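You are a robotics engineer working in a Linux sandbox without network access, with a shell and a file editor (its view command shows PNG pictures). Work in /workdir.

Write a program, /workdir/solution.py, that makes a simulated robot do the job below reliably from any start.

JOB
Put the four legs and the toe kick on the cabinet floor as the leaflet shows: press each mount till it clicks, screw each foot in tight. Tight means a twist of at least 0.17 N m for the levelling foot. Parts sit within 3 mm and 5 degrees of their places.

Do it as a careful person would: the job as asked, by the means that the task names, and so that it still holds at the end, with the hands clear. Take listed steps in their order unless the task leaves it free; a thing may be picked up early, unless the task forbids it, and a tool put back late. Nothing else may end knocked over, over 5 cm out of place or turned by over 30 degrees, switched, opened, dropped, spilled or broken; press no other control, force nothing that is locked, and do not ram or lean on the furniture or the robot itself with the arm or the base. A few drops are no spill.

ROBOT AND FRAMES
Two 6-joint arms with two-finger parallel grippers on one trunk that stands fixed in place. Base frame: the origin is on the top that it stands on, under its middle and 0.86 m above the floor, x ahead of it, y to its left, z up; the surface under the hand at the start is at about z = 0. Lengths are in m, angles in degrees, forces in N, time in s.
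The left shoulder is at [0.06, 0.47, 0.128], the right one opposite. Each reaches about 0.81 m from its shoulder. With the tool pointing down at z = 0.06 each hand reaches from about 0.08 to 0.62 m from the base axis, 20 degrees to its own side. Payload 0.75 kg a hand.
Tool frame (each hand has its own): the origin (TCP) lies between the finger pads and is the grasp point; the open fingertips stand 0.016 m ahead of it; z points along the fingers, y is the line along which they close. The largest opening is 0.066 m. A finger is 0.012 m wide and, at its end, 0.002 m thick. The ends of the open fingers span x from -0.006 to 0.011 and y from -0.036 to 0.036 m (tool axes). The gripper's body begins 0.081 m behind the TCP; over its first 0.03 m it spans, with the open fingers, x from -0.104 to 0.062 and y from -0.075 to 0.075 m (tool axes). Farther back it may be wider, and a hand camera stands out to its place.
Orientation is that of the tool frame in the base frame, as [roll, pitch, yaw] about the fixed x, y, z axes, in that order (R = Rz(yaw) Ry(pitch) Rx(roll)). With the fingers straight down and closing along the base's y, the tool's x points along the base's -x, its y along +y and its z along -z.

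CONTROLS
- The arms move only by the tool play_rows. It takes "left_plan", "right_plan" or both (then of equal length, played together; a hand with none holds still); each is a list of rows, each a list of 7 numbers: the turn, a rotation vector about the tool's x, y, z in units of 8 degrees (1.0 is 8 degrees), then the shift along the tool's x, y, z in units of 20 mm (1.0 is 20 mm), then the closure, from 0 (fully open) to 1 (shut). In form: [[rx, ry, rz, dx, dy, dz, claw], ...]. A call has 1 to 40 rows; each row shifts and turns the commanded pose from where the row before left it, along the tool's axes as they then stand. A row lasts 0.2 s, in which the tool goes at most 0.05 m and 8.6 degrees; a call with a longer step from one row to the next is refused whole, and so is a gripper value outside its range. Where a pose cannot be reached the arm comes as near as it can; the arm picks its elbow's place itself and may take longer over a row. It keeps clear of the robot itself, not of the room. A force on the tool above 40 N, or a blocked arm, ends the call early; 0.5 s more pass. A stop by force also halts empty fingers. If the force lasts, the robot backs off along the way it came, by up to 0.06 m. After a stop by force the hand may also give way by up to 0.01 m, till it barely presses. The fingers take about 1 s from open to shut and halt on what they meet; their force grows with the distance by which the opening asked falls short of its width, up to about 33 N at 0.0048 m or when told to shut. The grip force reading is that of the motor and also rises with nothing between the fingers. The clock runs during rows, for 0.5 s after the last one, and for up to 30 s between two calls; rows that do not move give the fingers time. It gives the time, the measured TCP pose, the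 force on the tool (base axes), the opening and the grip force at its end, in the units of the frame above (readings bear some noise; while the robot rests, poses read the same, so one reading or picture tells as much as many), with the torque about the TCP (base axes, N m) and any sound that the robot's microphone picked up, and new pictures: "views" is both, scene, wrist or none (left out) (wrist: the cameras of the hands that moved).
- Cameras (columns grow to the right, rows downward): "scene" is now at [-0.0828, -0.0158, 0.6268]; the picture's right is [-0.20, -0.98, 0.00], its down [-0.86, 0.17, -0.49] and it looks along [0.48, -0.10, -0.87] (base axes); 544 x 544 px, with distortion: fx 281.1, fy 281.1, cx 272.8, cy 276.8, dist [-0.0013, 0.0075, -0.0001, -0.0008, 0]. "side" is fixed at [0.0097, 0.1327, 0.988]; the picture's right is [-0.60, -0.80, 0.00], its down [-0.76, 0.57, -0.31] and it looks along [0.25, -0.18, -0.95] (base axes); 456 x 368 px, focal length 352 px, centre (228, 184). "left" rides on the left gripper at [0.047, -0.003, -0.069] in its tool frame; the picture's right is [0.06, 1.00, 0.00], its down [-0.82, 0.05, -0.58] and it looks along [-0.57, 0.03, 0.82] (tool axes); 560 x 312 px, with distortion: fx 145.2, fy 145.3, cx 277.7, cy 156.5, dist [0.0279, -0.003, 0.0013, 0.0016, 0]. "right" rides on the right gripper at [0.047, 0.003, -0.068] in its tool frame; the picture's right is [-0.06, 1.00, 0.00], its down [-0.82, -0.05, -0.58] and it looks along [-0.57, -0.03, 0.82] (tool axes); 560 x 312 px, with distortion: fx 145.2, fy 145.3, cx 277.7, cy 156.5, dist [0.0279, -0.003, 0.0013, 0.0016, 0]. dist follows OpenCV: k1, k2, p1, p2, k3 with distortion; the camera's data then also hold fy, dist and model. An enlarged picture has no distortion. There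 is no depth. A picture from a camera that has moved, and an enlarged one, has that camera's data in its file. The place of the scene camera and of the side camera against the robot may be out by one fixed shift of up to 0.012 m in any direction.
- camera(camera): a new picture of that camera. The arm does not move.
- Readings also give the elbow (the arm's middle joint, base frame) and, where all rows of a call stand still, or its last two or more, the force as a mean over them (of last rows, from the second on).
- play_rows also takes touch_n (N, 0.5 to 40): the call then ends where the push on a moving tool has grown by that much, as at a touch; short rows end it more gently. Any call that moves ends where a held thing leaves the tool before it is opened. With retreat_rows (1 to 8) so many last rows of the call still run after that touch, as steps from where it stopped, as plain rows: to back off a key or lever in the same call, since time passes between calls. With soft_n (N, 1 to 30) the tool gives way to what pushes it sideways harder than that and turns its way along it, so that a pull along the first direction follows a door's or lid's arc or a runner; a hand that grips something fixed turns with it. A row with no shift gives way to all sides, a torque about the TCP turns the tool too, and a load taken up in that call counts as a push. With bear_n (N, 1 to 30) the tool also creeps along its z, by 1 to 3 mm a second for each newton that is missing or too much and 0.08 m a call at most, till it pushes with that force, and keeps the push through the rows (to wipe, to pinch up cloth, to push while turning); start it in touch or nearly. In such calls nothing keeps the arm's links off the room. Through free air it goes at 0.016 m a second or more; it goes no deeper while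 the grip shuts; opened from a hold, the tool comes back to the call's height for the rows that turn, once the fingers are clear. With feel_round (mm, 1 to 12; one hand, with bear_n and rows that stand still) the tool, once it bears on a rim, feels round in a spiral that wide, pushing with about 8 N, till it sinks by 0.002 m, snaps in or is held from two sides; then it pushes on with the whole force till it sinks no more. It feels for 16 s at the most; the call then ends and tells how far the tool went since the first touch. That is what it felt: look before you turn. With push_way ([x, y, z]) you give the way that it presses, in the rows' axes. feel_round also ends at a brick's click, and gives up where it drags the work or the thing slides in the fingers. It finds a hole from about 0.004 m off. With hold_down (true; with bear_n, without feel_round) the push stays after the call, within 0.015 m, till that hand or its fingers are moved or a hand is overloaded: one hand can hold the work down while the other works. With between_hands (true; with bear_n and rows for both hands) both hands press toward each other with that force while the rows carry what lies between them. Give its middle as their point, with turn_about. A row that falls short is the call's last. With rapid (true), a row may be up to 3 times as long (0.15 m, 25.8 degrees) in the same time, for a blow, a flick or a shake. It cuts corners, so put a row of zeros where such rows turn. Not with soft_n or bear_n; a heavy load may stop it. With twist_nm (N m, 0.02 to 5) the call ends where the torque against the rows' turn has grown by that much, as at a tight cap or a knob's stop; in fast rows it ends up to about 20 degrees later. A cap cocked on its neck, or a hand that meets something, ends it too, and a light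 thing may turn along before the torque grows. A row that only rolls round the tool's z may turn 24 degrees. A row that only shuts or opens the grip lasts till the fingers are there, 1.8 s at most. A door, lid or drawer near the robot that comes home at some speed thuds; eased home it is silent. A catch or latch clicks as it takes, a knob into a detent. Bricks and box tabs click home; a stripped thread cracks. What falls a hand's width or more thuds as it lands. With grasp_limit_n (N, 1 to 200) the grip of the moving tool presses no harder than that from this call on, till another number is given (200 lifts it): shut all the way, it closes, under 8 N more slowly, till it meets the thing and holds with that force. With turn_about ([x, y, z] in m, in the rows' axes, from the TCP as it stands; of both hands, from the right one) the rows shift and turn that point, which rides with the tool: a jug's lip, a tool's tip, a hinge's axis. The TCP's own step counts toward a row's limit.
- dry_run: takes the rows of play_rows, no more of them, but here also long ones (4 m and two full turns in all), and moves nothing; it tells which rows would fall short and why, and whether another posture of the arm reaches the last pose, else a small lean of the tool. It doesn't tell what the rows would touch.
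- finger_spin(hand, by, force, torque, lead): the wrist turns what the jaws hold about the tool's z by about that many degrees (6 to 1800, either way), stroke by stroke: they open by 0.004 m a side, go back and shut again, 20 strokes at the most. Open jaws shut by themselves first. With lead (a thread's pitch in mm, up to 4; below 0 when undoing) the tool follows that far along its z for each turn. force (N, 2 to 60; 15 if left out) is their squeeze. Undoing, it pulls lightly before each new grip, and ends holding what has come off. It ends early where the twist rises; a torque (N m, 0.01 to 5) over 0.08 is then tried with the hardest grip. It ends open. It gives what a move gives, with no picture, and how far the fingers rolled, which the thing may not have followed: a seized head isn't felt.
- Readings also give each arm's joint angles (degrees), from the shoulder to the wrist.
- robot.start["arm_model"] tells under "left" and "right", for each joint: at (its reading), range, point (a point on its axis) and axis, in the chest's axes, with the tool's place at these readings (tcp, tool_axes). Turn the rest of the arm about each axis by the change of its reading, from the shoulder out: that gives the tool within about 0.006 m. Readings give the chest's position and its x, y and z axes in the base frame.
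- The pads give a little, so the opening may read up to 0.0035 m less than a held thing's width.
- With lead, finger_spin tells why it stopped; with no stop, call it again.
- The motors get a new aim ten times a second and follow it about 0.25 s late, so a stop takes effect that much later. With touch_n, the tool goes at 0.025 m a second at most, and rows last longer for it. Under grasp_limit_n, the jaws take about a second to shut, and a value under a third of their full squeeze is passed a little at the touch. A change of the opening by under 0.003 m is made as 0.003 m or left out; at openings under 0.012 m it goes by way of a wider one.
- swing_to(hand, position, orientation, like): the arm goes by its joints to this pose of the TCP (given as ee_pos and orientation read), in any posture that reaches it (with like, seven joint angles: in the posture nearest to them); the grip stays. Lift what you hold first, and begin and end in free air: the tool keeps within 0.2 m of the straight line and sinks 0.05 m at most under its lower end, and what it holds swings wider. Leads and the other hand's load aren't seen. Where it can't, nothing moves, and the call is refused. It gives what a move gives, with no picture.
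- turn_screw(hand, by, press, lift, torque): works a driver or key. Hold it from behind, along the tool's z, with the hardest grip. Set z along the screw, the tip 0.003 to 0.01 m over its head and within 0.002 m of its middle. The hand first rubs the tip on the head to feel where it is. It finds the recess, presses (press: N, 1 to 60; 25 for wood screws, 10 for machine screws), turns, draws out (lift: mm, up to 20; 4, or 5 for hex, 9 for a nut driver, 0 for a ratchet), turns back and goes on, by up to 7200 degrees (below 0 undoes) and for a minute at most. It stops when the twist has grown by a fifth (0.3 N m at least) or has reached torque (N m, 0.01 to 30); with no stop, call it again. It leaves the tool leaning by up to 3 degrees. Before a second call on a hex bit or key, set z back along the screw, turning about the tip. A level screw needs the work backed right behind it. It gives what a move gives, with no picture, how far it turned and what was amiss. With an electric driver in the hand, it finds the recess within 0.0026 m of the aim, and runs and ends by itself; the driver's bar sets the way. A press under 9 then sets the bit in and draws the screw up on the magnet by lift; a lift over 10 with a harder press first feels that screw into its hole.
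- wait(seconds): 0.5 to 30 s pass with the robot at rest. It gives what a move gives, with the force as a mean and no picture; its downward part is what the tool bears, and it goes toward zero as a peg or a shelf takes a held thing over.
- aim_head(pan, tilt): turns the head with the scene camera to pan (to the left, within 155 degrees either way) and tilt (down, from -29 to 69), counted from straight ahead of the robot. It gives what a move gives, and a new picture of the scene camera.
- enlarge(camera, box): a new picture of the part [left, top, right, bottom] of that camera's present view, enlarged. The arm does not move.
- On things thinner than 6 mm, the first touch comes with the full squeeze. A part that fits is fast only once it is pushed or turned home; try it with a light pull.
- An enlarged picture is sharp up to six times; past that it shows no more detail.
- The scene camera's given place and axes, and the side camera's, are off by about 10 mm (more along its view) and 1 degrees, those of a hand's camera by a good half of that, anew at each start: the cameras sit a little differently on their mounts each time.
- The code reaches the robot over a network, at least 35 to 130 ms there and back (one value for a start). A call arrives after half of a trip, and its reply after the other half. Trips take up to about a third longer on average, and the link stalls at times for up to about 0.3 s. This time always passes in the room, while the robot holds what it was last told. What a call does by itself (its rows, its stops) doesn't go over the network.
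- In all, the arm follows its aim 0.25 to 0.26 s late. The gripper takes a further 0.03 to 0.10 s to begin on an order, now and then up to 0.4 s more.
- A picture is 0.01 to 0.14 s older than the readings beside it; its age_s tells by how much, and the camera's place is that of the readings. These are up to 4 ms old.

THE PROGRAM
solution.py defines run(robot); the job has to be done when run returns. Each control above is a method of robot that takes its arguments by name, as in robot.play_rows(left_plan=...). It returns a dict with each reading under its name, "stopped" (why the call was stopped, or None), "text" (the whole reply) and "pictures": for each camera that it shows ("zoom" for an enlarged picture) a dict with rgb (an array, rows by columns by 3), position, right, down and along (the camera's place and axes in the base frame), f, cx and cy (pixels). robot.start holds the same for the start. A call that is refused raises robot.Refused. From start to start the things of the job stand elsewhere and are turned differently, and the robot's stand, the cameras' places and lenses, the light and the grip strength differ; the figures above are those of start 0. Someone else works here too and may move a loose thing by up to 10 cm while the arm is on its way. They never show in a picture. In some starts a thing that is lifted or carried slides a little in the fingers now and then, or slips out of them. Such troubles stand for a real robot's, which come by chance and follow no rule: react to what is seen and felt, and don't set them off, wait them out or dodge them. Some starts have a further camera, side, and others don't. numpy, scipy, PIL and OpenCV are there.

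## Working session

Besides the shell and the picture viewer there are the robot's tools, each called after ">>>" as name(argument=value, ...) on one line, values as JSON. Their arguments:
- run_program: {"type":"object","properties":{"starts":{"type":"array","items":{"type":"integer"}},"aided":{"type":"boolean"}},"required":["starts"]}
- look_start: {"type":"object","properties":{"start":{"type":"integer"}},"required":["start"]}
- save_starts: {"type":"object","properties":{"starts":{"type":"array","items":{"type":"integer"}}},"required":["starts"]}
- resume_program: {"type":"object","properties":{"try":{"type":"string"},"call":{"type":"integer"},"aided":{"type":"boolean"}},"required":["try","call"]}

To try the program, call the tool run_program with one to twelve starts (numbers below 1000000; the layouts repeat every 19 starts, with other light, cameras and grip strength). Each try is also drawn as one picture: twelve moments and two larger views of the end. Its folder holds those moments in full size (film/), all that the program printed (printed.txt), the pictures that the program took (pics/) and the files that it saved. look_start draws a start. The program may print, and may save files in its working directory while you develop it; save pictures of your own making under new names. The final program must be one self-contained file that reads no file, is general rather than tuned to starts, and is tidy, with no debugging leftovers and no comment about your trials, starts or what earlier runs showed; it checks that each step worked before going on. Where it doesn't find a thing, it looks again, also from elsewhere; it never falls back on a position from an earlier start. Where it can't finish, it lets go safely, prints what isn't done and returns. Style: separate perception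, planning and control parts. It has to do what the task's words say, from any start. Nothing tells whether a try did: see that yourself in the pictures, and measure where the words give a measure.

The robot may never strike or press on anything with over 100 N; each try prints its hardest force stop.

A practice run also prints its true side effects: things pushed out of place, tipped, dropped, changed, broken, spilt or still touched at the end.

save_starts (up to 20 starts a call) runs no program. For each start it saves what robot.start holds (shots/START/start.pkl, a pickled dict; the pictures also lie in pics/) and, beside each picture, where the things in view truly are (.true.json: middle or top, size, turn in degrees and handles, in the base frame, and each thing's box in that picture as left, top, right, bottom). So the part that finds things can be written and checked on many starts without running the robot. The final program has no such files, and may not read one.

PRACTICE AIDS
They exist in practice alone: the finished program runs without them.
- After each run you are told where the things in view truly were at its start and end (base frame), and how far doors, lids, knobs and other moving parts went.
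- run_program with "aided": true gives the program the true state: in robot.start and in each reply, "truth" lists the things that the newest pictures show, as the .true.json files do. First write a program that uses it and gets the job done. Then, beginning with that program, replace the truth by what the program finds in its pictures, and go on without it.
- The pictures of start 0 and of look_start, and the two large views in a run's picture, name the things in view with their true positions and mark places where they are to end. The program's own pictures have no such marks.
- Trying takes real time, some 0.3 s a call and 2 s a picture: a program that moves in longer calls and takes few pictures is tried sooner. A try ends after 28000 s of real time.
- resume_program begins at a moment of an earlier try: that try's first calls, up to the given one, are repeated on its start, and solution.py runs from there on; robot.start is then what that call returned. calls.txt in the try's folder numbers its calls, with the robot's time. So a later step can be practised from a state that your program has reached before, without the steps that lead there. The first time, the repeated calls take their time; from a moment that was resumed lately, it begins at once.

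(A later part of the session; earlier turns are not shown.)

```bash
cd /workdir; for k in 301 302; do grep -E "LOC|CAL|calibrate|TROUBLE|SEARCH" runs/048_start$k/log.txt | cut -c1-200; done; ls runs/048_start30*/ov
```

```text
  11    8.3     LOC panel_in panel share 0.98/271 at [344.6  70.3  31.5] tilt 1.3 d [-0.4  0.3 -0.5] 1.3° cpu 0.0 TRUE [323.  39.  23.] tilt 0 yaw -91.0 err [21.6 31.5 -0.5]
  11    8.3   SEARCH cpu 35.0 panel [344.6  70.3  32. ]/179°/-90 TRUE [323.  39.  23.] tilt 0 yaw -91.0 err [21.6 31.3  0. ]
  11    8.3   calibrate left 
  32   64.1       LOC calibrate panel share 0.84/363 at [340.4  40.2  28.1] tilt 4.5 d [ -4.1 -30.1  -3.9] 4.5° cpu 0.8 TRUE [323.  39.  23.] tilt 0 yaw -91.0 err [18.1  1.5 -3.9]
  32   64.1       LOC calibrate panel share 0.55/201 at [339.8  45.3  17.4] tilt 5.0 d [ -4.8 -25.  -14.6] 5.0° cpu 1.0 TRUE [323.  39.  23.] tilt 0 yaw -91.0 err [ 17.6   6.4 -14.5]
  32   64.1       LOC calibrate panel share 0.63/229 at [326.4  55.8  20.3] tilt 0.7 d [-18.1 -14.4 -11.7] 0.7° cpu 0.9 TRUE [323.  39.  23.] tilt 0 yaw -91.0 err [  3.5  16.9 -11.7]
  32   64.1       LOC calibrate panel share 0.51/208 at [329.9  87.3  35.2] tilt 1.5 d [-14.7  17.    3.2] 1.5° cpu 0.9 TRUE [323.  39.  23.] tilt 0 yaw -91.0 err [ 7.1 48.4  3.2]
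  32   64.1       LOC calibrate panel share 0.55/182 at [335.7  72.7  43.6] tilt 3.4 d [-8.9  2.5 11.6] 3.4° cpu 0.8 TRUE [323.  39.  23.] tilt 0 yaw -91.0 err [13.2 33.5 11.6]
  32   64.1       LOC calibrate panel share 0.43/154 at [339.7  57.   28.4] tilt 4.4 d [ -4.9 -13.3  -3.6] 4.4° cpu 0.8 TRUE [323.  39.  23.] tilt 0 yaw -91.0 err [17.3 18.3 -3.6]
  32   64.1       LOC calibrate panel share 0.87/304 at [342.   41.1  27.2] tilt 5.3 d [ -2.6 -29.2  -4.8] 5.3° cpu 0.8 TRUE [323.  39.  23.] tilt 0 yaw -91.0 err [19.7  2.4 -4.8]
  32   64.1     CAL miss [17.8 11.1  9.9 26.5 22.6 16.5] off [ 4.7 -1.2  0.2 -5.   2.9  6.3] shift [ 4.5 -2.2  0.5] cam [ 41.7  -1.4 -60.3]
  32   64.1       LOC calibrate panel share 0.81/348 at [347.7  53.4  32.1] tilt 0.5 d [  3.2 -16.9   0.1] 0.5° cpu 0.3 TRUE [323.  39.  23.] tilt 0 yaw -91.0 err [24.8 14.4  0.1]
  32   64.1       LOC calibrate panel share 0.92/305 at [339.6  61.   31.9] tilt 1.4 d [-4.9 -9.3 -0.1] 1.4° cpu 0.3 TRUE [323.  39.  23.] tilt 0 yaw -91.0 err [16.5 22.2 -0.1]
  32   64.1       LOC calibrate panel share 0.63/224 at [338.8  66.1  33.4] tilt 0.9 d [-5.8 -4.1  1.4] 0.9° cpu 0.6 TRUE [323.  39.  23.] tilt 0 yaw -91.0 err [15.8 27.   1.4]
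  32   64.1       LOC calibrate panel share 0.54/257 at [349.8  64.   33.1] tilt 0.9 d [ 5.2 -6.2  1.1] 0.9° cpu 0.6 TRUE [323.  39.  23.] tilt 0 yaw -91.0 err [26.9 25.   1.1]
  32   64.1       LOC calibrate panel share 0.56/164 at [348.4  75.6  32.5] tilt 0.1 d [3.8 5.3 0.5] 0.1° cpu 0.6 TRUE [323.  39.  23.] tilt 0 yaw -91.0 err [25.4 36.6  0.5]
  32   64.1       LOC calibrate panel share 0.44/157 at [339.4  69.7  33.1] tilt 1.7 d [-5.2 -0.6  1.1] 1.7° cpu 0.5 TRUE [323.  39.  23.] tilt 0 yaw -91.0 err [16.4 30.4  1.1]
  32   64.1       LOC calibrate panel share 0.34/126 at [343.   71.3  32.8] tilt 0.9 d [-1.5  1.   0.8] 0.9° cpu 0.6 TRUE [323.  39.  23.] tilt 0 yaw -91.0 err [20.  32.2  0.8]
  32   64.1     CAL miss [13.8  8.5  7.8  3.4 10.4] off [ 5.2 -1.3  1.6 -5.3  1.1  7. ] shift [0.2 3.3 9.7] cam [ 39.   -3.2 -57.2]
  32   64.1       LOC calibrate panel share 0.57/219 at [345.9  70.3  31.8] tilt 0.0 d [ 1.4 -0.  -0.2] 0.0° cpu 0.5 TRUE [323.  39.  23.] tilt 0 yaw -91.0 err [23.  31.3 -0.2]
  32   64.1       LOC calibrate panel share 0.58/206 at [341.8  66.9  27.6] tilt 0.3 d [-2.8 -3.3 -4.4] 0.3° cpu 0.4 TRUE [323.  39.  23.] tilt 0 yaw -91.0 err [18.8 27.9 -4.4]
  32   64.1       LOC calibrate panel share 0.58/227 at [341.2  66.9  34.4] tilt 0.5 d [-3.3 -3.4  2.4] 0.5° cpu 0.4 TRUE [323.  39.  23.] tilt 0 yaw -91.0 err [18.2 27.8  2.4]
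  32   64.1       LOC calibrate panel share 0.56/234 at [348.1  68.8  35.2] tilt 0.3 d [ 3.5 -1.5  3.2] 0.3° cpu 0.4 TRUE [323.  39.  23.] tilt 0 yaw -91.0 err [25.1 29.7  3.2]
  32   64.1       LOC calibrate panel share 0.48/158 at [344.6  72.1  31.2] tilt 0.2 d [ 0.1  1.8 -0.8] 0.2° cpu 0.4 TRUE [323.  39.  23.] tilt 0 yaw -91.0 err [21.6 33.1 -0.8]
  32   64.1       LOC calibrate panel share 0.25/89 at [339.2  70.   31. ] tilt 0.2 d [-5.4 -0.3 -1. ] 0.2° cpu 0.3 TRUE [323.  39.  23.] tilt 0 yaw -91.0 err [16.1 30.9 -1. ]
  32   64.1       LOC calibrate panel share 0.32/118 at [339.8  70.2  31.3] tilt 0.3 d [-4.8 -0.  -0.7] 0.3° cpu 0.4 TRUE [323.  39.  23.] tilt 0 yaw -91.0 err [16.8 31.2 -0.7]
  32   64.1     CAL miss [0.9 4.6 4.1 1.1] off [ 5.2 -2.2  2.  -5.2  1.8  6.8] shift [1.7 2.8 2.1] cam [ 36.2  -5.  -59.6]
  32   64.1     !! TROUBLE the left arm could not be calibrated
  32   64.1   !! TROUBLE the left arm could not be calibrated
  42   83.1     LOC panel_in panel share 0.97/271 at [344.6  70.2  32. ] tilt 0.0 d [ 0.  -0.1  0. ] 0.0° cpu 0.0 TRUE [323.  39.  23.] tilt 0 yaw -91.0 err [21.6 31.2  0. ]
  42   83.1   SEARCH cpu 0.4 panel [344.6  70.2  32. ]/179°/-90 TRUE [323.  39.  23.] tilt 0 yaw -91.0 err [21.6 31.2  0. ]
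  42   83.1   calibrate left 
  63  112.8       LOC calibrate panel share 0.90/302 at [346.   57.   32.4] tilt 0.4 d [  1.4 -13.2   0.4] 0.4° cpu 0.2 TRUE [323.  39.  23.] tilt 0 yaw -91.0 err [23.  18.1  0.4]
  63  112.8       LOC calibrate panel share 0.90/266 at [345.4  67.1  32.3] tilt 1.7 d [ 0.8 -3.1  0.3] 1.7° cpu 0.2 TRUE [323.  39.  23.] tilt 0 yaw -91.0 err [22.1 28.2  0.3]
  63  112.8       LOC calibrate panel share 0.90/299 at [343.9  59.9  28.6] tilt 0.9 d [ -0.7 -10.3  -3.4] 0.9° cpu 0.2 TRUE [323.  39.  23.] tilt 0 yaw -91.0 err [21.  21.  -3.4]
  63  112.8       LOC calibrate panel share 0.94/391 at [348.5  56.4  29.3] tilt 2.3 d [  3.9 -13.8  -2.7] 2.3° cpu 0.4 TRUE [323.  39.  23.] tilt 0 yaw -91.0 err [25.8 17.7 -2.7]
  63  112.8       LOC calibrate panel share 0.91/269 at [344.   55.7  28.3] tilt 0.8 d [ -0.6 -14.6  -3.7] 0.8° cpu 0.1 TRUE [323.  39.  23.] tilt 0 yaw -91.0 err [21.1 16.8 -3.7]
  63  112.8       LOC calibrate panel share 0.96/242 at [335.3  53.4  33.2] tilt 1.5 d [ -9.2 -16.8   1.2] 1.5° cpu 0.3 TRUE [323.  39.  23.] tilt 0 yaw -91.0 err [12.3 14.2  1.2]
  63  112.8       LOC calibrate panel share 0.88/305 at [339.7  53.8  33.1] tilt 1.0 d [ -4.9 -16.4   1.1] 1.0° cpu 0.2 TRUE [323.  39.  23.] tilt 0 yaw -91.0 err [16.6 14.7  1.1]
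  63  112.8     CAL miss [0.7 0.5 0.6 0.7 1.  0.5 0.6] off [ 1.2 -0.1 -0.1 -4.2  1.6  3.2] shift [25.7 35.7 -0.7] cam [ 44.7  -3.8 -69.4]
  63  112.8       LOC calibrate panel share 0.91/321 at [344.8  70.2  32.1] tilt 0.1 d [ 0.3 -0.1  0.1] 0.1° cpu 0.1 TRUE [323.  39.  23.] tilt 0 yaw -91.0 err [21.8 31.2  0.1]
  63  112.8       LOC calibrate panel share 0.93/278 at [344.7  69.8  31.9] tilt 0.1 d [ 0.2 -0.4 -0.1] 0.1° cpu 0.0 TRUE [323.  39.  23.] tilt 0 yaw -91.0 err [21.7 30.8 -0.1]
  63  112.8       LOC calibrate panel share 0.92/305 at [344.6  70.7  31.5] tilt 0.1 d [ 0.   0.5 -0.5] 0.1° cpu 0.1 TRUE [323.  39.  23.] tilt 0 yaw -91.0 err [21.6 31.7 -0.5]
  63  112.8       LOC calibrate panel share 0.94/410 at [344.1  70.6  31.7] tilt 0.1 d [-0.5  0.3 -0.3] 0.1° cpu 0.0 TRUE [323.  39.  23.] tilt 0 yaw -91.0 err [21.1 31.6 -0.3]
  63  112.8       LOC calibrate panel share 0.94/283 at [343.9  69.4  32.2] tilt 0.2 d [-0.7 -0.8  0.2] 0.2° cpu 0.0 TRUE [323.  39.  23.] tilt 0 yaw -91.0 err [20.9 30.4  0.2]
  63  112.8       LOC calibrate panel share 0.97/257 at [344.5  70.4  31.8] tilt 0.1 d [-0.1  0.2 -0.2] 0.1° cpu 0.0 TRUE [323.  39.  23.] tilt 0 yaw -91.0 err [21.5 31.4 -0.2]
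  63  112.8       LOC calibrate panel share 0.91/317 at [344.5  70.4  32.2] tilt 0.1 d [-0.1  0.2  0.2] 0.1° cpu 0.1 TRUE [323.  39.  23.] tilt 0 yaw -91.0 err [21.5 31.4  0.2]
  63  112.8     CAL miss [0.6 0.4 0.5 0.6 1.  0.5 0.6] off [ 1.1 -0.  -0.1 -4.2  1.6  3.2] shift [26.2 36.  -0.6] cam [ 44.8  -3.7 -69.3]
  63  112.8       LOC calibrate panel share 0.91/321 at [344.8  70.2  32.1] tilt 0.0 d [ 0.2 -0.   0.1] 0.0° cpu 0.1 TRUE [323.  39.  23.] tilt 0 yaw -91.0 err [21.8 31.2  0.1]
  63  112.8       LOC calibrate panel share 0.94/279 at [344.7  69.8  31.9] tilt 0.1 d [ 0.2 -0.5 -0.1] 0.1° cpu 0.0 TRUE [323.  39.  23.] tilt 0 yaw -91.0 err [21.7 30.7 -0.1]
  63  112.8       LOC calibrate panel share 0.92/303 at [344.5  70.7  31.5] tilt 0.1 d [-0.   0.4 -0.5] 0.1° cpu 0.1 TRUE [323.  39.  23.] tilt 0 yaw -91.0 err [21.5 31.7 -0.5]
  63  112.8       LOC calibrate panel share 0.94/414 at [344.2  70.5  31.7] tilt 0.1 d [-0.4  0.3 -0.3] 0.1° cpu 0.0 TRUE [323.  39.  23.] tilt 0 yaw -91.0 err [21.2 31.5 -0.3]
  63  112.8       LOC calibrate panel share 0.94/285 at [343.9  69.4  32.2] tilt 0.2 d [-0.6 -0.8  0.2] 0.2° cpu 0.0 TRUE [323.  39.  23.] tilt 0 yaw -91.0 err [20.9 30.4  0.2]
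  63  112.8       LOC calibrate panel share 0.97/260 at [344.5  70.4  31.8] tilt 0.1 d [-0.1  0.2 -0.2] 0.1° cpu 0.0 TRUE [323.  39.  23.] tilt 0 yaw -91.0 err [21.5 31.4 -0.2]
  63  112.8       LOC calibrate panel share 0.91/314 at [344.5  70.5  32.2] tilt 0.1 d [-0.1  0.2  0.2] 0.1° cpu 0.1 TRUE [323.  39.  23.] tilt 0 yaw -91.0 err [21.5 31.5  0.2]
  63  112.8     CAL miss [0.5 0.4 0.5 0.4 0.9 0.4 0.6] off [ 1.1 -0.1 -0.1 -4.2  1.6  3.1] shift [26.4 36.1 -0.3] cam [ 44.8  -3.7 -69. ]
  63  112.8   calibrate right 
  85  147.8       LOC calibrate panel share 0.43/135 at [327.5  40.7  61.9] tilt 0.9 d [-17.1 -29.5  29.9] 0.9° cpu 1.0 TRUE [323.  39.  23.] tilt 0 yaw -91.0 err [ 4.4  1.8 29.9]
  85  147.8       LOC calibrate panel share 0.34/117 at [329.4  60.7  14.9] tilt 0.4 d [-15.2  -9.5 -17.1] 0.4° cpu 1.1 TRUE [323.  39.  23.] tilt 0 yaw -91.0 err [  6.4  21.6 -17.1]
  85  147.8       LOC calibrate panel share 0.58/219 at [330.3  56.1  14.2] tilt 1.7 d [-14.3 -14.2 -17.8] 1.7° cpu 1.2 TRUE [323.  39.  23.] tilt 0 yaw -91.0 err [  7.5  16.9 -17.8]
  85  147.8       LOC calibrate panel share 0.52/215 at [331.5  65.   19.1] tilt 2.1 d [-13.1  -5.2 -12.9] 2.1° cpu 1.1 TRUE [323.  39.  23.] tilt 0 yaw -91.0 err [  8.6  25.7 -12.9]
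  85  147.8       LOC calibrate panel share 0.73/251 at [328.4  36.7  35. ] tilt 0.9 d [-16.2 -33.5   3. ] 0.9° cpu 0.8 TRUE [323.  39.  23.] tilt 0 yaw -91.0 err [ 5.3 -2.2  3. ]
  85  147.8       LOC calibrate panel share 0.42/130 at [327.6  83.5  36.4] tilt 1.1 d [-17.   13.3   4.4] 1.1° cpu 1.0 TRUE [323.  39.  23.] tilt 0 yaw -91.0 err [ 4.4 44.6  4.4]
  85  147.8       LOC calibrate panel share 0.37/109 at [347.1  35.8  40.6] tilt 0.8 d [  2.5 -34.4   8.6] 0.8° cpu 0.9 TRUE [323.  39.  23.] tilt 0 yaw -91.0 err [24.  -3.3  8.6]
  85  147.8     CAL miss [ 1.3 18.6 17.1] off [10.  -6.5  7.  -1.8 -0.8  8.6] shift [105.8  13.    0.2] cam [ 47.5   2.6 -68.9]
  85  147.8       LOC calibrate panel share 0.32/126 at [348.7  75.7  31.3] tilt 1.4 d [ 4.1  5.5 -0.7] 1.4° cpu 0.6 TRUE [323.  39.  23.] tilt 0 yaw -91.0 err [25.7 36.5 -0.7]
  85  147.8       LOC calibrate panel share 0.34/121 at [347.4  73.4  36.9] tilt 1.0 d [2.9 3.1 4.9] 1.0° cpu 0.6 TRUE [323.  39.  23.] tilt 0 yaw -91.0 err [24.4 34.2  4.9]
  85  147.8       LOC calibrate panel share 0.57/213 at [345.2  72.8  30.4] tilt 0.3 d [ 0.6  2.5 -1.6] 0.3° cpu 0.6 TRUE [323.  39.  23.] tilt 0 yaw -91.0 err [22.2 33.8 -1.6]
  85  147.8       LOC calibrate panel share 0.56/223 at [345.8  64.2  29.6] tilt 1.0 d [ 1.3 -6.  -2.4] 1.0° cpu 0.5 TRUE [323.  39.  23.] tilt 0 yaw -91.0 err [22.8 25.  -2.4]
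  85  147.8       LOC calibrate panel share 0.21/73 at [344.4  66.5  37.5] tilt 0.3 d [-0.2 -3.7  5.5] 0.3° cpu 0.5 TRUE [323.  39.  23.] tilt 0 yaw -91.0 err [21.4 27.5  5.5]
  85  147.8       LOC calibrate panel share 0.26/110 at [345.8  63.1  34.6] tilt 0.4 d [ 1.3 -7.1  2.6] 0.4° cpu 0.6 TRUE [323.  39.  23.] tilt 0 yaw -91.0 err [22.9 24.1  2.6]
  85  147.8       LOC calibrate panel share 0.04/12 at [344.   68.8  32.5] tilt 0.0 d [-0.6 -1.4  0.5] 0.0° cpu 0.5 TRUE [323.  39.  23.] tilt 0 yaw -91.0 err [21.  29.8  0.5]
  85  147.8     CAL miss [0.5 0.5] off [  1.5 -11.6  10.3   1.    0.1  -0.5] shift [43.  58.8 -0.4] cam [ 50.4 -11.9 -54.2]
  85  147.8       LOC calibrate panel share 0.06/25 at [343.1  69.9  31.6] tilt 0.0 d [-1.4 -0.3 -0.4] 0.0° cpu 0.5 TRUE [323.  39.  23.] tilt 0 yaw -91.0 err [20.1 30.9 -0.4]
  85  147.8       LOC calibrate panel share 0.16/73 at [340.7  70.5  29.6] tilt 0.1 d [-3.9  0.3 -2.4] 0.1° cpu 0.5 TRUE [323.  39.  23.] tilt 0 yaw -91.0 err [17.7 31.5 -2.4]
  85  147.8       LOC calibrate panel share 0.61/236 at [344.8  70.6  31.3] tilt 0.1 d [ 0.2  0.4 -0.7] 0.1° cpu 0.4 TRUE [323.  39.  23.] tilt 0 yaw -91.0 err [21.8 31.6 -0.7]
  85  147.8       LOC calibrate panel share 0.61/244 at [344.4  70.3  32.5] tilt 0.1 d [-0.1  0.   0.5] 0.1° cpu 0.4 TRUE [323.  39.  23.] tilt 0 yaw -91.0 err [21.4 31.3  0.5]
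  85  147.8       LOC calibrate panel share 0.10/31 at [345.1  70.1  32.7] tilt 0.0 d [ 0.5 -0.1  0.7] 0.0° cpu 0.4 TRUE [323.  39.  23.] tilt 0 yaw -91.0 err [22.1 31.1  0.7]
  85  147.8       LOC calibrate panel share 0.07/24 at [343.9  68.   33.2] tilt 0.1 d [-0.7 -2.2  1.2] 0.1° cpu 0.5 TRUE [323.  39.  23.] tilt 0 yaw -91.0 err [20.9 29.   1.2]
  85  147.8       LOC calibrate panel share 0.07/24 at [341.3  70.6  30.6] tilt 0.1 d [-3.3  0.4 -1.4] 0.1° cpu 0.4 TRUE [323.  39.  23.] tilt 0 yaw -91.0 err [18.3 31.6 -1.4]
  85  147.8     CAL miss [0.5 0.5] off [  1.5 -11.7  10.2   1.    0.2  -0.5] shift [42.3 58.5 -0.4] cam [ 50.8 -12.2 -52.4]
  85  147.8     !! TROUBLE the right arm could not be calibrated
  85  147.8   !! TROUBLE the right arm could not be calibrated
  95  168.1     LOC panel_in panel share 0.98/271 at [344.6  70.2  32. ] tilt 0.0 d [-0.  0. -0.] 0.0° cpu 0.0 TRUE [323.  39.  23.] tilt 0 yaw -91.0 err [21.6 31.2 -0. ]
  95  168.1   SEARCH cpu 0.4 panel [344.6  70.2  32. ]/179°/-90 TRUE [323.  39.  23.] tilt 0 yaw -91.0 err [21.6 31.2  0. ]
  95  168.1   calibrate right 
 116  200.5       LOC calibrate panel share 0.76/213 at [339.   59.4  75.7] tilt 1.6 d [ -5.5 -10.9  43.7] 1.6° cpu 0.6 TRUE [323.  39.  23.] tilt 0 yaw -91.0 err [15.8 20.5 43.7]
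 116  200.5       LOC calibrate panel share 0.28/70 at [341.   49.1  49. ] tilt 2.1 d [ -3.5 -21.2  17. ] 2.1° cpu 0.9 TRUE [323.  39.  23.] tilt 0 yaw -91.0 err [17.7 10.1 17. ]
 116  200.5       LOC calibrate panel share 0.60/223 at [334.9  50.4  47.4] tilt 3.1 d [ -9.7 -19.8  15.4] 3.1° cpu 1.0 TRUE [323.  39.  23.] tilt 0 yaw -91.0 err [11.5 11.7 15.4]
 116  200.5       LOC calibrate panel share 0.41/206 at [352.1  79.2  26.8] tilt 0.7 d [ 7.6  9.  -5.2] 0.7° cpu 1.1 TRUE [323.  39.  23.] tilt 0 yaw -91.0 err [29.2 40.1 -5.2]
 116  200.5       LOC calibrate panel share 0.63/266 at [335.3  83.4  62.2] tilt 1.9 d [-9.2 13.2 30.2] 1.9° cpu 1.2 TRUE [323.  39.  23.] tilt 0 yaw -91.0 err [12.5 44.6 30.2]
 116  200.5       LOC calibrate panel share 0.26/82 at [341.6  70.9  47.1] tilt 3.5 d [-3.   0.7 15.1] 3.5° cpu 1.0 TRUE [323.  39.  23.] tilt 0 yaw -91.0 err [18.1 31.6 15.2]
 116  200.5       LOC calibrate panel share 0.74/228 at [342.8  59.9  76.3] tilt 1.7 d [ -1.8 -10.3  44.3] 1.7° cpu 1.1 TRUE [323.  39.  23.] tilt 0 yaw -91.0 err [19.6 21.1 44.3]
 116  200.5     CAL miss [1.8 2.  0.8 0.8] off [ 0.2  0.3 -0.5 -0.8  0.5 -0. ] shift [20.1 32.5 -1.8] cam [ 42.6   1.7 -66.6]
< truncated lines 95-131 >
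...brate panel share 0.83/279 at [317.2 -77.3  32.5] tilt 0.1 d [0.5 0.2 0.5] 0.1° cpu 0.2 TRUE [341. -90.  23.] tilt 0 yaw -90.0 err [-23.8  12.8   0.5]
  32   64.4       LOC calibrate panel share 0.86/339 at [317.1 -77.5  32.8] tilt 0.1 d [ 0.4 -0.1  0.8] 0.1° cpu 0.1 TRUE [341. -90.  23.] tilt 0 yaw -90.0 err [-23.9  12.5   0.8]
  32   64.4       LOC calibrate panel share 0.92/451 at [316.9 -76.9  31.7] tilt 0.1 d [ 0.2  0.5 -0.3] 0.1° cpu 0.0 TRUE [341. -90.  23.] tilt 0 yaw -90.0 err [-24.1  13.1  -0.3]
  32   64.4       LOC calibrate panel share 0.89/333 at [317.3 -76.6  31.6] tilt 0.1 d [ 0.6  0.8 -0.4] 0.1° cpu 0.1 TRUE [341. -90.  23.] tilt 0 yaw -90.0 err [-23.7  13.4  -0.4]
  32   64.4       LOC calibrate panel share 0.92/222 at [316.9 -77.2  32. ] tilt 0.1 d [0.2 0.2 0. ] 0.1° cpu 0.0 TRUE [341. -90.  23.] tilt 0 yaw -90.0 err [-24.1  12.8   0. ]
  32   64.4       LOC calibrate panel share 0.68/209 at [316.8 -76.9  32.3] tilt 0.1 d [0.  0.5 0.3] 0.1° cpu 0.3 TRUE [341. -90.  23.] tilt 0 yaw -90.0 err [-24.2  13.    0.3]
  32   64.4     CAL miss [1.  0.6 0.8 0.4 0.6 0.7 0.6] off [ 0.3 -0.4  0.2 -1.6 -0.5 -0.6] shift [-25.1  13.5  -0.6] cam [ 54.2  -0.9 -74.8]
  32   64.4   calibrate right 
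  54  105.1       LOC calibrate panel share 0.45/181 at [344.2 -95.9  60.1] tilt 2.6 d [ 27.4 -18.5  28.1] 2.6° cpu 0.9 TRUE [341. -90.  23.] tilt 0 yaw -90.0 err [ 2.8 -6.2 28.1]
  54  105.1       LOC calibrate panel share 0.39/114 at [347.7 -49.2  34.3] tilt 3.3 d [31.  28.2  2.3] 3.3° cpu 1.0 TRUE [341. -90.  23.] tilt 0 yaw -90.0 err [ 6.9 40.3  2.3]
  54  105.1       LOC calibrate panel share 0.63/299 at [339.9 -88.4  43.2] tilt 5.4 d [ 23.2 -11.   11.2] 5.4° cpu 1.0 TRUE [341. -90.  23.] tilt 0 yaw -90.0 err [-0.4  1.1 11.3]
  54  105.1       LOC calibrate panel share 0.53/206 at [315.7 -98.6  56.2] tilt 3.7 d [ -1.1 -21.2  24.2] 3.7° cpu 1.0 TRUE [341. -90.  23.] tilt 0 yaw -90.0 err [-25.4  -9.2  24.2]
  54  105.1       LOC calibrate panel share 0.47/183 at [330.2 -72.   -0. ] tilt 4.2 d [ 13.4   5.4 -32. ] 4.2° cpu 1.1 TRUE [341. -90.  23.] tilt 0 yaw -90.0 err [-10.4  17.5 -32. ]
  54  105.1       LOC calibrate panel share 0.48/173 at [343.  -78.3  10.3] tilt 4.5 d [ 26.2  -0.9 -21.7] 4.5° cpu 0.9 TRUE [341. -90.  23.] tilt 0 yaw -90.0 err [  2.6  11.3 -21.6]
  54  105.1       LOC calibrate panel share 0.37/151 at [345.  -80.    7.5] tilt 4.7 d [ 28.3  -2.5 -24.5] 4.7° cpu 1.0 TRUE [341. -90.  23.] tilt 0 yaw -90.0 err [  4.6   9.6 -24.4]
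  54  105.1     CAL miss [0.3 0.3] off [  0.3 -23.   17.4   3.8   1.2  -0.2] shift [ 45.  116.9  -0.5] cam [ 73.4 -22.  -55.4]
  54  105.1       LOC calibrate panel share 0.04/18 at [325.1 -77.2  31.5] tilt 0.2 d [ 8.4  0.2 -0.5] 0.2° cpu 0.5 TRUE [341. -90.  23.] tilt 0 yaw -90.0 err [-15.9  12.8  -0.5]
  54  105.1       LOC calibrate panel share 0.11/46 at [324.2 -73.4  38.1] tilt 0.3 d [7.5 4.1 6.1] 0.3° cpu 0.7 TRUE [341. -90.  23.] tilt 0 yaw -90.0 err [-16.7  16.6   6.1]
  54  105.1       LOC calibrate panel share 0.91/437 at [322.9 -77.1  29.8] tilt 1.1 d [ 6.1  0.3 -2.2] 1.1° cpu 0.1 TRUE [341. -90.  23.] tilt 0 yaw -90.0 err [-18.3  13.   -2.2]
  54  105.1       LOC calibrate panel share 0.55/211 at [313.6 -77.4  33.6] tilt 0.2 d [-3.1  0.   1.6] 0.2° cpu 0.6 TRUE [341. -90.  23.] tilt 0 yaw -90.0 err [-27.4  12.6   1.6]
  54  105.1       LOC calibrate panel share 0.07/17 at [319.8 -79.9  30.2] tilt 0.1 d [ 3.1 -2.5 -1.8] 0.1° cpu 0.5 TRUE [341. -90.  23.] tilt 0 yaw -90.0 err [-21.2  10.1  -1.8]
  54  105.1       LOC calibrate panel share 0.11/41 at [313.2 -73.4  29.7] tilt 0.2 d [-3.6  4.  -2.3] 0.2° cpu 0.5 TRUE [341. -90.  23.] tilt 0 yaw -90.0 err [-27.8  16.7  -2.3]
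  54  105.1       LOC calibrate panel share 0.05/28 at [311.  -77.2  36.2] tilt 0.1 d [-5.8  0.2  4.2] 0.1° cpu 0.6 TRUE [341. -90.  23.] tilt 0 yaw -90.0 err [-30.1  12.8   4.2]
  54  105.1     CAL miss [0.3 0.3] off [  0.2 -23.6  17.9   3.5   2.1   0. ] shift [ 45.8 134.8  -0.4] cam [ 79.7 -33.2 -61.1]
  54  105.1       LOC calibrate panel share 0.02/7 at [316.7 -77.5  32. ] tilt 0.0 d [-0. -0.  0.] 0.0° cpu 0.4 TRUE [341. -90.  23.] tilt 0 yaw -90.0 err [-24.3  12.5   0. ]
  54  105.1       LOC calibrate panel share 0.07/31 at [315.4 -77.   31.6] tilt 0.0 d [-1.3  0.4 -0.4] 0.0° cpu 0.5 TRUE [341. -90.  23.] tilt 0 yaw -90.0 err [-25.6  13.   -0.4]
  54  105.1       LOC calibrate panel share 0.91/437 at [316.7 -77.4  31.7] tilt 0.0 d [ 0.  -0.  -0.3] 0.0° cpu 0.1 TRUE [341. -90.  23.] tilt 0 yaw -90.0 err [-24.3  12.6  -0.3]
  54  105.1       LOC calibrate panel share 0.55/211 at [315.7 -77.4  32.8] tilt 0.0 d [-1.   0.   0.8] 0.0° cpu 0.4 TRUE [341. -90.  23.] tilt 0 yaw -90.0 err [-25.3  12.6   0.8]
  54  105.1       LOC calibrate panel share 0.03/7 at [315.9 -77.6  32.3] tilt 0.0 d [-0.9 -0.2  0.3] 0.0° cpu 0.3 TRUE [341. -90.  23.] tilt 0 yaw -90.0 err [-25.1  12.4   0.3]
  54  105.1       LOC calibrate panel share 0.11/37 at [316.3 -74.4  32.5] tilt 0.0 d [-0.5  3.   0.5] 0.0° cpu 0.4 TRUE [341. -90.  23.] tilt 0 yaw -90.0 err [-24.7  15.6   0.5]
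  54  105.1       LOC calibrate panel share 0.02/9 at [316.1 -77.6  32.2] tilt 0.0 d [-0.7 -0.2  0.2] 0.0° cpu 0.4 TRUE [341. -90.  23.] tilt 0 yaw -90.0 err [-24.9  12.4   0.2]
  54  105.1     CAL miss [0.3 0.3] off [  0.2 -23.9  18.2   3.6   2.2  -0. ] shift [ 47.5 137.4  -0.4] cam [ 80.5 -34.2 -61.9]
  54  105.1     !! TROUBLE the right arm could not be calibrated
  54  105.1   !! TROUBLE the right arm could not be calibrated
  64  124.6     LOC panel_in panel share 0.97/271 at [316.7 -77.4  32. ] tilt 0.0 d [ 0.  0. -0.] 0.0° cpu 0.0 TRUE [341. -90.  23.] tilt 0 yaw -90.0 err [-24.3  12.6  -0. ]
  64  124.6   SEARCH cpu 0.4 panel [316.7 -77.4  32. ]/179°/-90 TRUE [341. -90.  23.] tilt 0 yaw -90.0 err [-24.3  12.6   0. ]
  64  124.6   calibrate right 
  85  157.1       LOC calibrate panel share 0.14/59 at [323.2 -77.6  49.9] tilt 0.7 d [ 6.4 -0.2 17.9] 0.7° cpu 1.0 TRUE [341. -90.  23.] tilt 0 yaw -90.0 err [-17.7  12.4  17.9]
  85  157.1       LOC calibrate panel share 0.21/73 at [319.  -91.7  53. ] tilt 3.1 d [  2.2 -14.3  21. ] 3.1° cpu 1.0 TRUE [341. -90.  23.] tilt 0 yaw -90.0 err [-21.9  -2.1  21. ]
  85  157.1       LOC calibrate panel share 0.85/356 at [314.9 -76.9  36.4] tilt 0.3 d [-1.8  0.5  4.4] 0.3° cpu 0.3 TRUE [341. -90.  23.] tilt 0 yaw -90.0 err [-26.   13.1   4.4]
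  85  157.1       LOC calibrate panel share 0.59/296 at [345.2 -79.8  14.6] tilt 2.3 d [ 28.5  -2.4 -17.4] 2.3° cpu 1.1 TRUE [341. -90.  23.] tilt 0 yaw -90.0 err [  4.6  10.3 -17.4]
  85  157.1       LOC calibrate panel share 0.25/99 at [335.7 -69.5  26.6] tilt 2.8 d [19.   7.9 -5.4] 2.8° cpu 1.0 TRUE [341. -90.  23.] tilt 0 yaw -90.0 err [-5.  20.8 -5.3]
  85  157.1       LOC calibrate panel share 0.17/65 at [294.5 -67.3  45.6] tilt 3.6 d [-22.2  10.1  13.6] 3.6° cpu 1.0 TRUE [341. -90.  23.] tilt 0 yaw -90.0 err [-46.7  23.2  13.6]
  85  157.1       LOC calibrate panel share 0.23/80 at [321.3 -90.5  55. ] tilt 2.4 d [  4.6 -13.1  23. ] 2.4° cpu 0.9 TRUE [341. -90.  23.] tilt 0 yaw -90.0 err [-19.9  -0.2  23. ]
  85  157.1     CAL miss [0.2 0.2] off [ 0.6 -7.1  4.7  3.5  0.4  1.4] shift [-3.9 35.6 -0.5] cam [ 51.7  -3.4 -52.1]
  85  157.1       LOC calibrate panel share 0.30/92 at [313.5 -76.1  32.1] tilt 0.5 d [-3.2  1.3  0.1] 0.5° cpu 0.6 TRUE [341. -90.  23.] tilt 0 yaw -90.0 err [-27.5  13.8   0.1]
  85  157.1       LOC calibrate panel share 0.34/67 at [316.2 -78.8  36.9] tilt 0.5 d [-0.5 -1.4  4.9] 0.5° cpu 0.6 TRUE [341. -90.  23.] tilt 0 yaw -90.0 err [-24.7  11.2   4.9]
  85  157.1       LOC calibrate panel share 0.85/358 at [316.8 -77.3  31.8] tilt 0.0 d [ 0.   0.1 -0.2] 0.0° cpu 0.2 TRUE [341. -90.  23.] tilt 0 yaw -90.0 err [-24.2  12.7  -0.2]
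  85  157.1       LOC calibrate panel share 0.88/449 at [322.7 -76.9  24.8] tilt 1.8 d [ 5.9  0.5 -7.2] 1.8° cpu 0.1 TRUE [341. -90.  23.] tilt 0 yaw -90.0 err [-18.1  13.1  -7.2]
  85  157.1       LOC calibrate panel share 0.35/166 at [321.9 -80.   34.9] tilt 1.8 d [ 5.2 -2.6  2.9] 1.8° cpu 0.6 TRUE [341. -90.  23.] tilt 0 yaw -90.0 err [-18.8  10.1   2.9]
  85  157.1       LOC calibrate panel share 0.48/96 at [321.1 -72.   28.9] tilt 1.8 d [ 4.3  5.4 -3.1] 1.8° cpu 0.5 TRUE [341. -90.  23.] tilt 0 yaw -90.0 err [-19.8  18.2  -3.1]
  85  157.1       LOC calibrate panel share 0.22/40 at [308.1 -78.2  29.9] tilt 0.5 d [-8.6 -0.8 -2.1] 0.5° cpu 0.5 TRUE [341. -90.  23.] tilt 0 yaw -90.0 err [-32.9  11.9  -2.1]
  85  157.1     CAL miss [0.1 0.1] off [ 0.8 -0.9 -0.   3.7  0.2  2.1] shift [-13.1   5.6  -0.3] cam [ 43.8   3.6 -62. ]
  85  157.1       LOC calibrate panel share 0.92/185 at [316.4 -75.6  34.7] tilt 0.6 d [-0.3  1.8  2.7] 0.6° cpu 0.0 TRUE [341. -90.  23.] tilt 0 yaw -90.0 err [-24.5  14.3   2.7]
  85  157.1       LOC calibrate panel share 0.78/96 at [318.8 -75.   32.8] tilt 0.4 d [2.1 2.4 0.8] 0.4° cpu 0.2 TRUE [341. -90.  23.] tilt 0 yaw -90.0 err [-22.1  15.    0.8]
  85  157.1       LOC calibrate panel share 0.94/322 at [316.8 -77.4  32. ] tilt 0.0 d [ 0.  0. -0.] 0.0° cpu 0.0 TRUE [341. -90.  23.] tilt 0 yaw -90.0 err [-24.2  12.6  -0. ]
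  85  157.1       LOC calibrate panel share 0.93/429 at [316.8 -77.4  32. ] tilt 0.0 d [ 0. -0. -0.] 0.0° cpu 0.0 TRUE [341. -90.  23.] tilt 0 yaw -90.0 err [-24.2  12.6  -0. ]
  85  157.1       LOC calibrate panel share 0.98/410 at [320.3 -73.4  34.7] tilt 0.1 d [3.6 4.  2.7] 0.1° cpu 0.2 TRUE [341. -90.  23.] tilt 0 yaw -90.0 err [-20.7  16.6   2.7]
  85  157.1       LOC calibrate panel share 0.79/126 at [317.8 -77.4  33.8] tilt 0.3 d [1.  0.  1.8] 0.3° cpu 0.2 TRUE [341. -90.  23.] tilt 0 yaw -90.0 err [-23.2  12.6   1.8]
  85  157.1       LOC calibrate panel share 0.57/63 at [318.6 -77.4  36.1] tilt 0.4 d [ 1.8 -0.   4.1] 0.4° cpu 0.3 TRUE [341. -90.  23.] tilt 0 yaw -90.0 err [-22.4  12.6   4.1]
  85  157.1     CAL miss [2.6 3.  1.1 0.5 3.5 0.7 2.3] off [ 0.2 -0.3 -0.5  3.8  0.1  1.6] shift [-18.1   4.8  -0.7] cam [ 42.9   3.4 -62.3]
  85  157.1     !! TROUBLE the right arm could not be calibrated
  85  157.1   !! TROUBLE the right arm could not be calibrated
  97  177.1     LOC panel_in panel share 0.97/270 at [316.7 -77.4  32. ] tilt 0.0 d [-0.  0. -0.] 0.0° cpu 0.0 TRUE [341. -90.  23.] tilt 0 yaw -90.0 err [-24.3  12.6  -0. ]
  97  177.1   SEARCH cpu 0.3 panel [316.7 -77.4  32. ]/179°/-90 TRUE [341. -90.  23.] tilt 0 yaw -90.0 err [-24.3  12.6   0. ]
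  97  177.1   calibrate right 
 118  208.4       LOC calibrate panel share 0.93/396 at [315.8 -75.   32.2] tilt 0.7 d [-0.9  2.4  0.2] 0.7° cpu 0.0 TRUE [341. -90.  23.] tilt 0 yaw -90.0 err [-25.1  14.9   0.2]
 118  208.4       LOC calibrate panel share 0.97/300 at [316.3 -75.1  32.2] tilt 0.5 d [-0.4  2.3  0.2] 0.5° cpu 0.0 TRUE [341. -90.  23.] tilt 0 yaw -90.0 err [-24.7  14.8   0.2]
 118  208.4       LOC calibrate panel share 0.94/405 at [315.7 -77.   31.4] tilt 0.0 d [-1.   0.4 -0.6] 0.0° cpu 0.1 TRUE [341. -90.  23.] tilt 0 yaw -90.0 err [-25.3  13.   -0.6]
 118  208.4       LOC calibrate panel share 0.93/389 at [316.9 -76.5  32.4] tilt 0.1 d [0.2 0.9 0.4] 0.1° cpu 0.1 TRUE [341. -90.  23.] tilt 0 yaw -90.0 err [-24.1  13.5   0.4]
 118  208.4       LOC calibrate panel share 0.91/392 at [317.1 -75.2  33.7] tilt 0.2 d [0.4 2.2 1.7] 0.2° cpu 0.1 TRUE [341. -90.  23.] tilt 0 yaw -90.0 err [-23.9  14.8   1.7]
 118  208.4       LOC calibrate panel share 0.89/309 at [315.4 -75.6  32.1] tilt 0.5 d [-1.3  1.8  0.1] 0.5° cpu 0.1 TRUE [341. -90.  23.] tilt 0 yaw -90.0 err [-25.5  14.4   0.1]
 118  208.4       LOC calibrate panel share 0.98/353 at [317.2 -75.6  32.4] tilt 1.0 d [0.4 1.8 0.4] 1.0° cpu 0.1 TRUE [341. -90.  23.] tilt 0 yaw -90.0 err [-23.7  14.4   0.4]
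 118  208.4     CAL miss [1.  0.8 1.6 0.8 2.2 1.2 0.7] off [-1.1 -0.2 -0.7  4.   0.3  0.5] shift [-24.5   8.   -0.2] cam [ 43.3   2.2 -61.4]
 118  208.4       LOC calibrate panel share 0.93/396 at [315.6 -77.1  32. ] tilt 0.0 d [-1.1  0.3 -0. ] 0.0° cpu 0.0 TRUE [341. -90.  23.] tilt 0 yaw -90.0 err [-25.4  12.9  -0. ]
 118  208.4       LOC calibrate panel share 0.97/304 at [317.2 -76.6  32. ] tilt 0.1 d [ 0.5  0.8 -0. ] 0.1° cpu 0.0 TRUE [341. -90.  23.] tilt 0 yaw -90.0 err [-23.8  13.4  -0. ]
 118  208.4       LOC calibrate panel share 0.94/406 at [317.2 -78.4  31. ] tilt 0.2 d [ 0.5 -1.  -1. ] 0.2° cpu 0.0 TRUE [341. -90.  23.] tilt 0 yaw -90.0 err [-23.7  11.6  -1. ]
 118  208.4       LOC calibrate panel share 0.90/413 at [317.6 -77.6  32.3] tilt 0.1 d [ 0.9 -0.2  0.3] 0.1° cpu 0.1 TRUE [341. -90.  23.] tilt 0 yaw -90.0 err [-23.4  12.4   0.3]
 118  208.4       LOC calibrate panel share 0.91/393 at [318.  -77.3  33.9] tilt 0.2 d [1.3 0.1 1.9] 0.2° cpu 0.1 TRUE [341. -90.  23.] tilt 0 yaw -90.0 err [-23.   12.7   1.9]
 118  208.4       LOC calibrate panel share 0.89/309 at [316.5 -78.4  31.8] tilt 0.3 d [-0.3 -1.1 -0.2] 0.3° cpu 0.1 TRUE [341. -90.  23.] tilt 0 yaw -90.0 err [-24.5  11.5  -0.2]
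 118  208.4       LOC calibrate panel share 0.98/355 at [316.4 -77.9  32.1] tilt 0.1 d [-0.3 -0.6  0.1] 0.1° cpu 0.0 TRUE [341. -90.  23.] tilt 0 yaw -90.0 err [-24.6  12.    0.1]
 118  208.4     CAL miss [1.  0.8 1.6 0.8 2.2 1.2 0.6] off [-1.1 -0.2 -0.7  4.   0.3  0.5] shift [-24.7   8.2  -0.2] cam [ 43.3   2.2 -61.4]
 118  208.4       LOC calibrate panel share 0.93/396 at [315.6 -77.1  32. ] tilt 0.0 d [-1.1  0.3 -0. ] 0.0° cpu 0.0 TRUE [341. -90.  23.] tilt 0 yaw -90.0 err [-25.4  12.9  -0. ]
 118  208.4       LOC calibrate panel share 0.98/305 at [317.2 -76.6  32. ] tilt 0.1 d [ 0.5  0.8 -0. ] 0.1° cpu 0.0 TRUE [341. -90.  23.] tilt 0 yaw -90.0 err [-23.8  13.4  -0. ]
 118  208.4       LOC calibrate panel share 0.94/407 at [317.2 -78.4  31. ] tilt 0.2 d [ 0.5 -1.  -1. ] 0.2° cpu 0.0 TRUE [341. -90.  23.] tilt 0 yaw -90.0 err [-23.7  11.6  -1. ]
 118  208.4       LOC calibrate panel share 0.90/414 at [317.6 -77.6  32.3] tilt 0.1 d [ 0.9 -0.2  0.3] 0.1° cpu 0.1 TRUE [341. -90.  23.] tilt 0 yaw -90.0 err [-23.4  12.4   0.3]
 118  208.4       LOC calibrate panel share 0.91/394 at [318.  -77.2  33.8] tilt 0.1 d [1.3 0.2 1.8] 0.1° cpu 0.1 TRUE [341. -90.  23.] tilt 0 yaw -90.0 err [-23.   12.8   1.8]
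 118  208.4       LOC calibrate panel share 0.89/310 at [316.5 -78.5  31.8] tilt 0.3 d [-0.3 -1.1 -0.2] 0.3° cpu 0.1 TRUE [341. -90.  23.] tilt 0 yaw -90.0 err [-24.5  11.5  -0.2]
 118  208.4       LOC calibrate panel share 0.98/355 at [316.5 -77.9  32.1] tilt 0.1 d [-0.3 -0.5  0.1] 0.1° cpu 0.0 TRUE [341. -90.  23.] tilt 0 yaw -90.0 err [-24.5  12.1   0.1]
 118  208.4     CAL miss [1.  0.7 1.6 0.8 2.1 1.1 0.6] off [-1.1 -0.2 -0.7  4.   0.3  0.4] shift [-24.9   8.4  -0.3] cam [ 43.3   2.1 -61.4]
runs/048_start301/ov:
0011_survey.jpg
0011_survey.pkl
0032_cal.pkl
0042_survey.jpg
0042_survey.pkl
0063_cal.pkl
0085_cal.pkl
0095_survey.jpg
0095_survey.pkl
0116_cal.pkl

runs/048_start302/ov:
0011_survey.jpg
0011_survey.pkl
0032_cal.pkl
0054_cal.pkl
0064_survey.jpg
0064_survey.pkl
0085_cal.pkl
0097_survey.jpg
0097_survey.pkl
0118_cal.pkl
```

```bash
cd /workdir; wc -l src/*; sed -n 1,56p src/30_kinematics.py; grep -n "^def \|^class " src/4*.py src/50*.py; grep -n "ROOM\|NEIGHBOURS\|\.shift\b\|shoulder" src/*.py
```

```text
   123 src/10_geometry.py
   338 src/20_shapes.py
    77 src/30_kinematics.py
   186 src/40_edges.py
   260 src/50_finding.py
   322 src/55_eyes.py
   396 src/60_planning.py
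   243 src/70_arm.py
   448 src/80_job.py
  2393 total
# ----------------------------------------------------------------------------
# Kinematics
# ----------------------------------------------------------------------------

SIDES = {'left': -1, 'right': 1}
ELBOW_OFFSET, UPPER_ARM, FOREARM, HAND = 0.05955, 0.3, 0.3, 0.1997
JOINT_LOW = rad([-170, -100, 16, -170, -100, -171])
JOINT_HIGH = rad([170, 68, 170, 170, 123, 171])


class Kinematics:
    """One arm, as its motors read it and, once calibrated, as it truly stands."""

    def __init__(self, side):
        self.shoulder = np.array([0.06, -0.47 * SIDES[side], 0.128])
        self.offsets = np.zeros(6)
        self.shift = np.zeros(3)
        self.camera = self.given_camera = None

    def links(self, joints):
        """Places of elbow and wrist, and the pose of the tool, as the motors read them."""
        upper = rot_z(joints[0]) @ rot_y(joints[1])
        fore = upper @ rot_y(joints[2])
        hand = fore @ rot_z(joints[3]) @ rot_y(joints[4]) @ rot_z(joints[5])
        elbow = self.shoulder + upper @ [ELBOW_OFFSET, 0, UPPER_ARM]
        wrist = elbow + FOREARM * fore[:, 2]
        return elbow, wrist, frame(hand, wrist + HAND * hand[:, 2])

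    def read_pose(self, joints):
        return self.links(joints)[2]

    def read_joints(self, pose, twist=0.0):
        """Joints for a pose as read, with the forearm's twist as near to the given one as can be."""
        wrist = pose[:3, 3] - HAND * pose[:3, 2] - self.shoulder
        upper, bend = np.hypot(ELBOW_OFFSET, UPPER_ARM), np.arctan2(ELBOW_OFFSET, UPPER_ARM)
        cosine = (wrist @ wrist - upper ** 2 - FOREARM ** 2) / (2 * upper * FOREARM)
        if abs(cosine) > 1:
            return None
        elbow = np.arccos(cosine)
        waist = np.arctan2(wrist[1], wrist[0])
        shoulder = (np.arctan2(np.hypot(wrist[0], wrist[1]), wrist[2]) - bend
                    - np.arctan2(FOREARM * np.sin(elbow), upper + FOREARM * cosine))
        rest = (rot_z(waist) @ rot_y(shoulder + elbow + bend)).T @ pose[:3, :3]
        flip = 1 if rest[0, 2] * np.cos(twist) + rest[1, 2] * np.sin(twist) >= 0 else -1
        return np.array([waist, shoulder, elbow + bend, np.arctan2(flip * rest[1, 2], flip * rest[0, 2]),
                         flip * np.arccos(np.clip(rest[2, 2], -1, 1)),
                         np.arctan2(flip * rest[2, 1], -flip * rest[2, 0])])

    def pose(self, joints):
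        return shifted(self.read_pose(joints + self.offsets), self.shift)

    def joints(self, pose, twist=0.0):
        """Joint readings that bring the tool truly to the pose, or None."""
        joints = self.read_joints(shifted(pose, -self.shift), twist)
        if joints is None:
            return None
src/40_edges.py:5:def camera_pose(data):
src/40_edges.py:10:class Picture:
src/40_edges.py:72:def stitch(wide, tiles, focal):
src/40_edges.py:102:def guess(pose, shifts, turns, pivot=None):
src/40_edges.py:109:def find_edges(shape, pose, picture, reach, occluders):
src/40_edges.py:129:def fit_pose(shape, prior, pictures, reaches, occluders=(), start=None):
src/40_edges.py:154:def locate(shape, guesses, pictures, occluders, tries, reaches=(0.005, 0.003, 0.0015, 0.0008)):
src/40_edges.py:173:def hunt(shape, poses, pictures, occluders):
src/50_finding.py:18:def attitudes(shape, step):
src/50_finding.py:27:class Overview:
src/50_finding.py:157:def resting(shape, pose, eye, grounds):
src/50_finding.py:172:def plausibility(body):
src/50_finding.py:180:def overlap(body, other):
src/50_finding.py:186:class Search:
src/20_shapes.py:282:NEIGHBOURS = Shape('leaflet and door beside the board',
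src/20_shapes.py:286:ROOM = Shape('table and mast', [Block([UP], [0]), Ring(0.045, 0, 0.02, centre=(0.03, 0)),
src/30_kinematics.py:15:        self.shoulder = np.array([0.06, -0.47 * SIDES[side], 0.128])
src/30_kinematics.py:17:        self.shift = np.zeros(3)
src/30_kinematics.py:25:        elbow = self.shoulder + upper @ [ELBOW_OFFSET, 0, UPPER_ARM]
src/30_kinematics.py:34:        wrist = pose[:3, 3] - HAND * pose[:3, 2] - self.shoulder
src/30_kinematics.py:41:        shoulder = (np.arctan2(np.hypot(wrist[0], wrist[1]), wrist[2]) - bend
src/30_kinematics.py:43:        rest = (rot_z(waist) @ rot_y(shoulder + elbow + bend)).T @ pose[:3, :3]
src/30_kinematics.py:45:        return np.array([waist, shoulder, elbow + bend, np.arctan2(flip * rest[1, 2], flip * rest[0, 2]),
src/30_kinematics.py:50:        return shifted(self.read_pose(joints + self.offsets), self.shift)
src/30_kinematics.py:54:        joints = self.read_joints(shifted(pose, -self.shift), twist)
src/30_kinematics.py:74:        self.offsets, self.shift, self.camera = best[:6], best[12:], twisted(self.given_camera, best[6:12])
src/50_finding.py:199:        possible = ((beyond < 0.13) & (NEIGHBOURS.distance(local) > -0.01)
src/55_eyes.py:30:        return [self.panel, self.board, Body(ROOM, np.eye(4))]
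src/55_eyes.py:38:        return self.assembly + self.loose + self.grounds[1:] + [Body(NEIGHBOURS, self.board.pose)]
src/60_planning.py:14:# The room round its own shoulder that an arm keeps its hand out of.
src/60_planning.py:67:    """A joint path that eases in and out, while the shoulder lifts the arm by the bump on the way."""
src/60_planning.py:95:        if elbow > 135 and PEDESTAL.distance(apply(pose, HAND_POINTS) - self.arms[side].model.shoulder).min() < 0:
src/60_planning.py:109:        return norm((place - model.shoulder - model.shift)[..., :2], axis=-1)
src/60_planning.py:245:        joints = model.joints(pointing_down(place, np.arctan2(*(place - model.shoulder)[1::-1])))
src/60_planning.py:258:        way = unit((place - self.arms[side].model.shoulder) * [1, 1, 0])
src/60_planning.py:313:        """The least lift of the shoulder that keeps the hand and its load clear on the way to a posture."""
src/60_planning.py:339:        outward = unit((middle - model.shoulder) * [1, 1, 0])
src/70_arm.py:56:        return np.interp(norm((self.pose[:3, 3] - self.model.shoulder)[:2]), [0.5, 0.6], [0.001, 0.0025])
```

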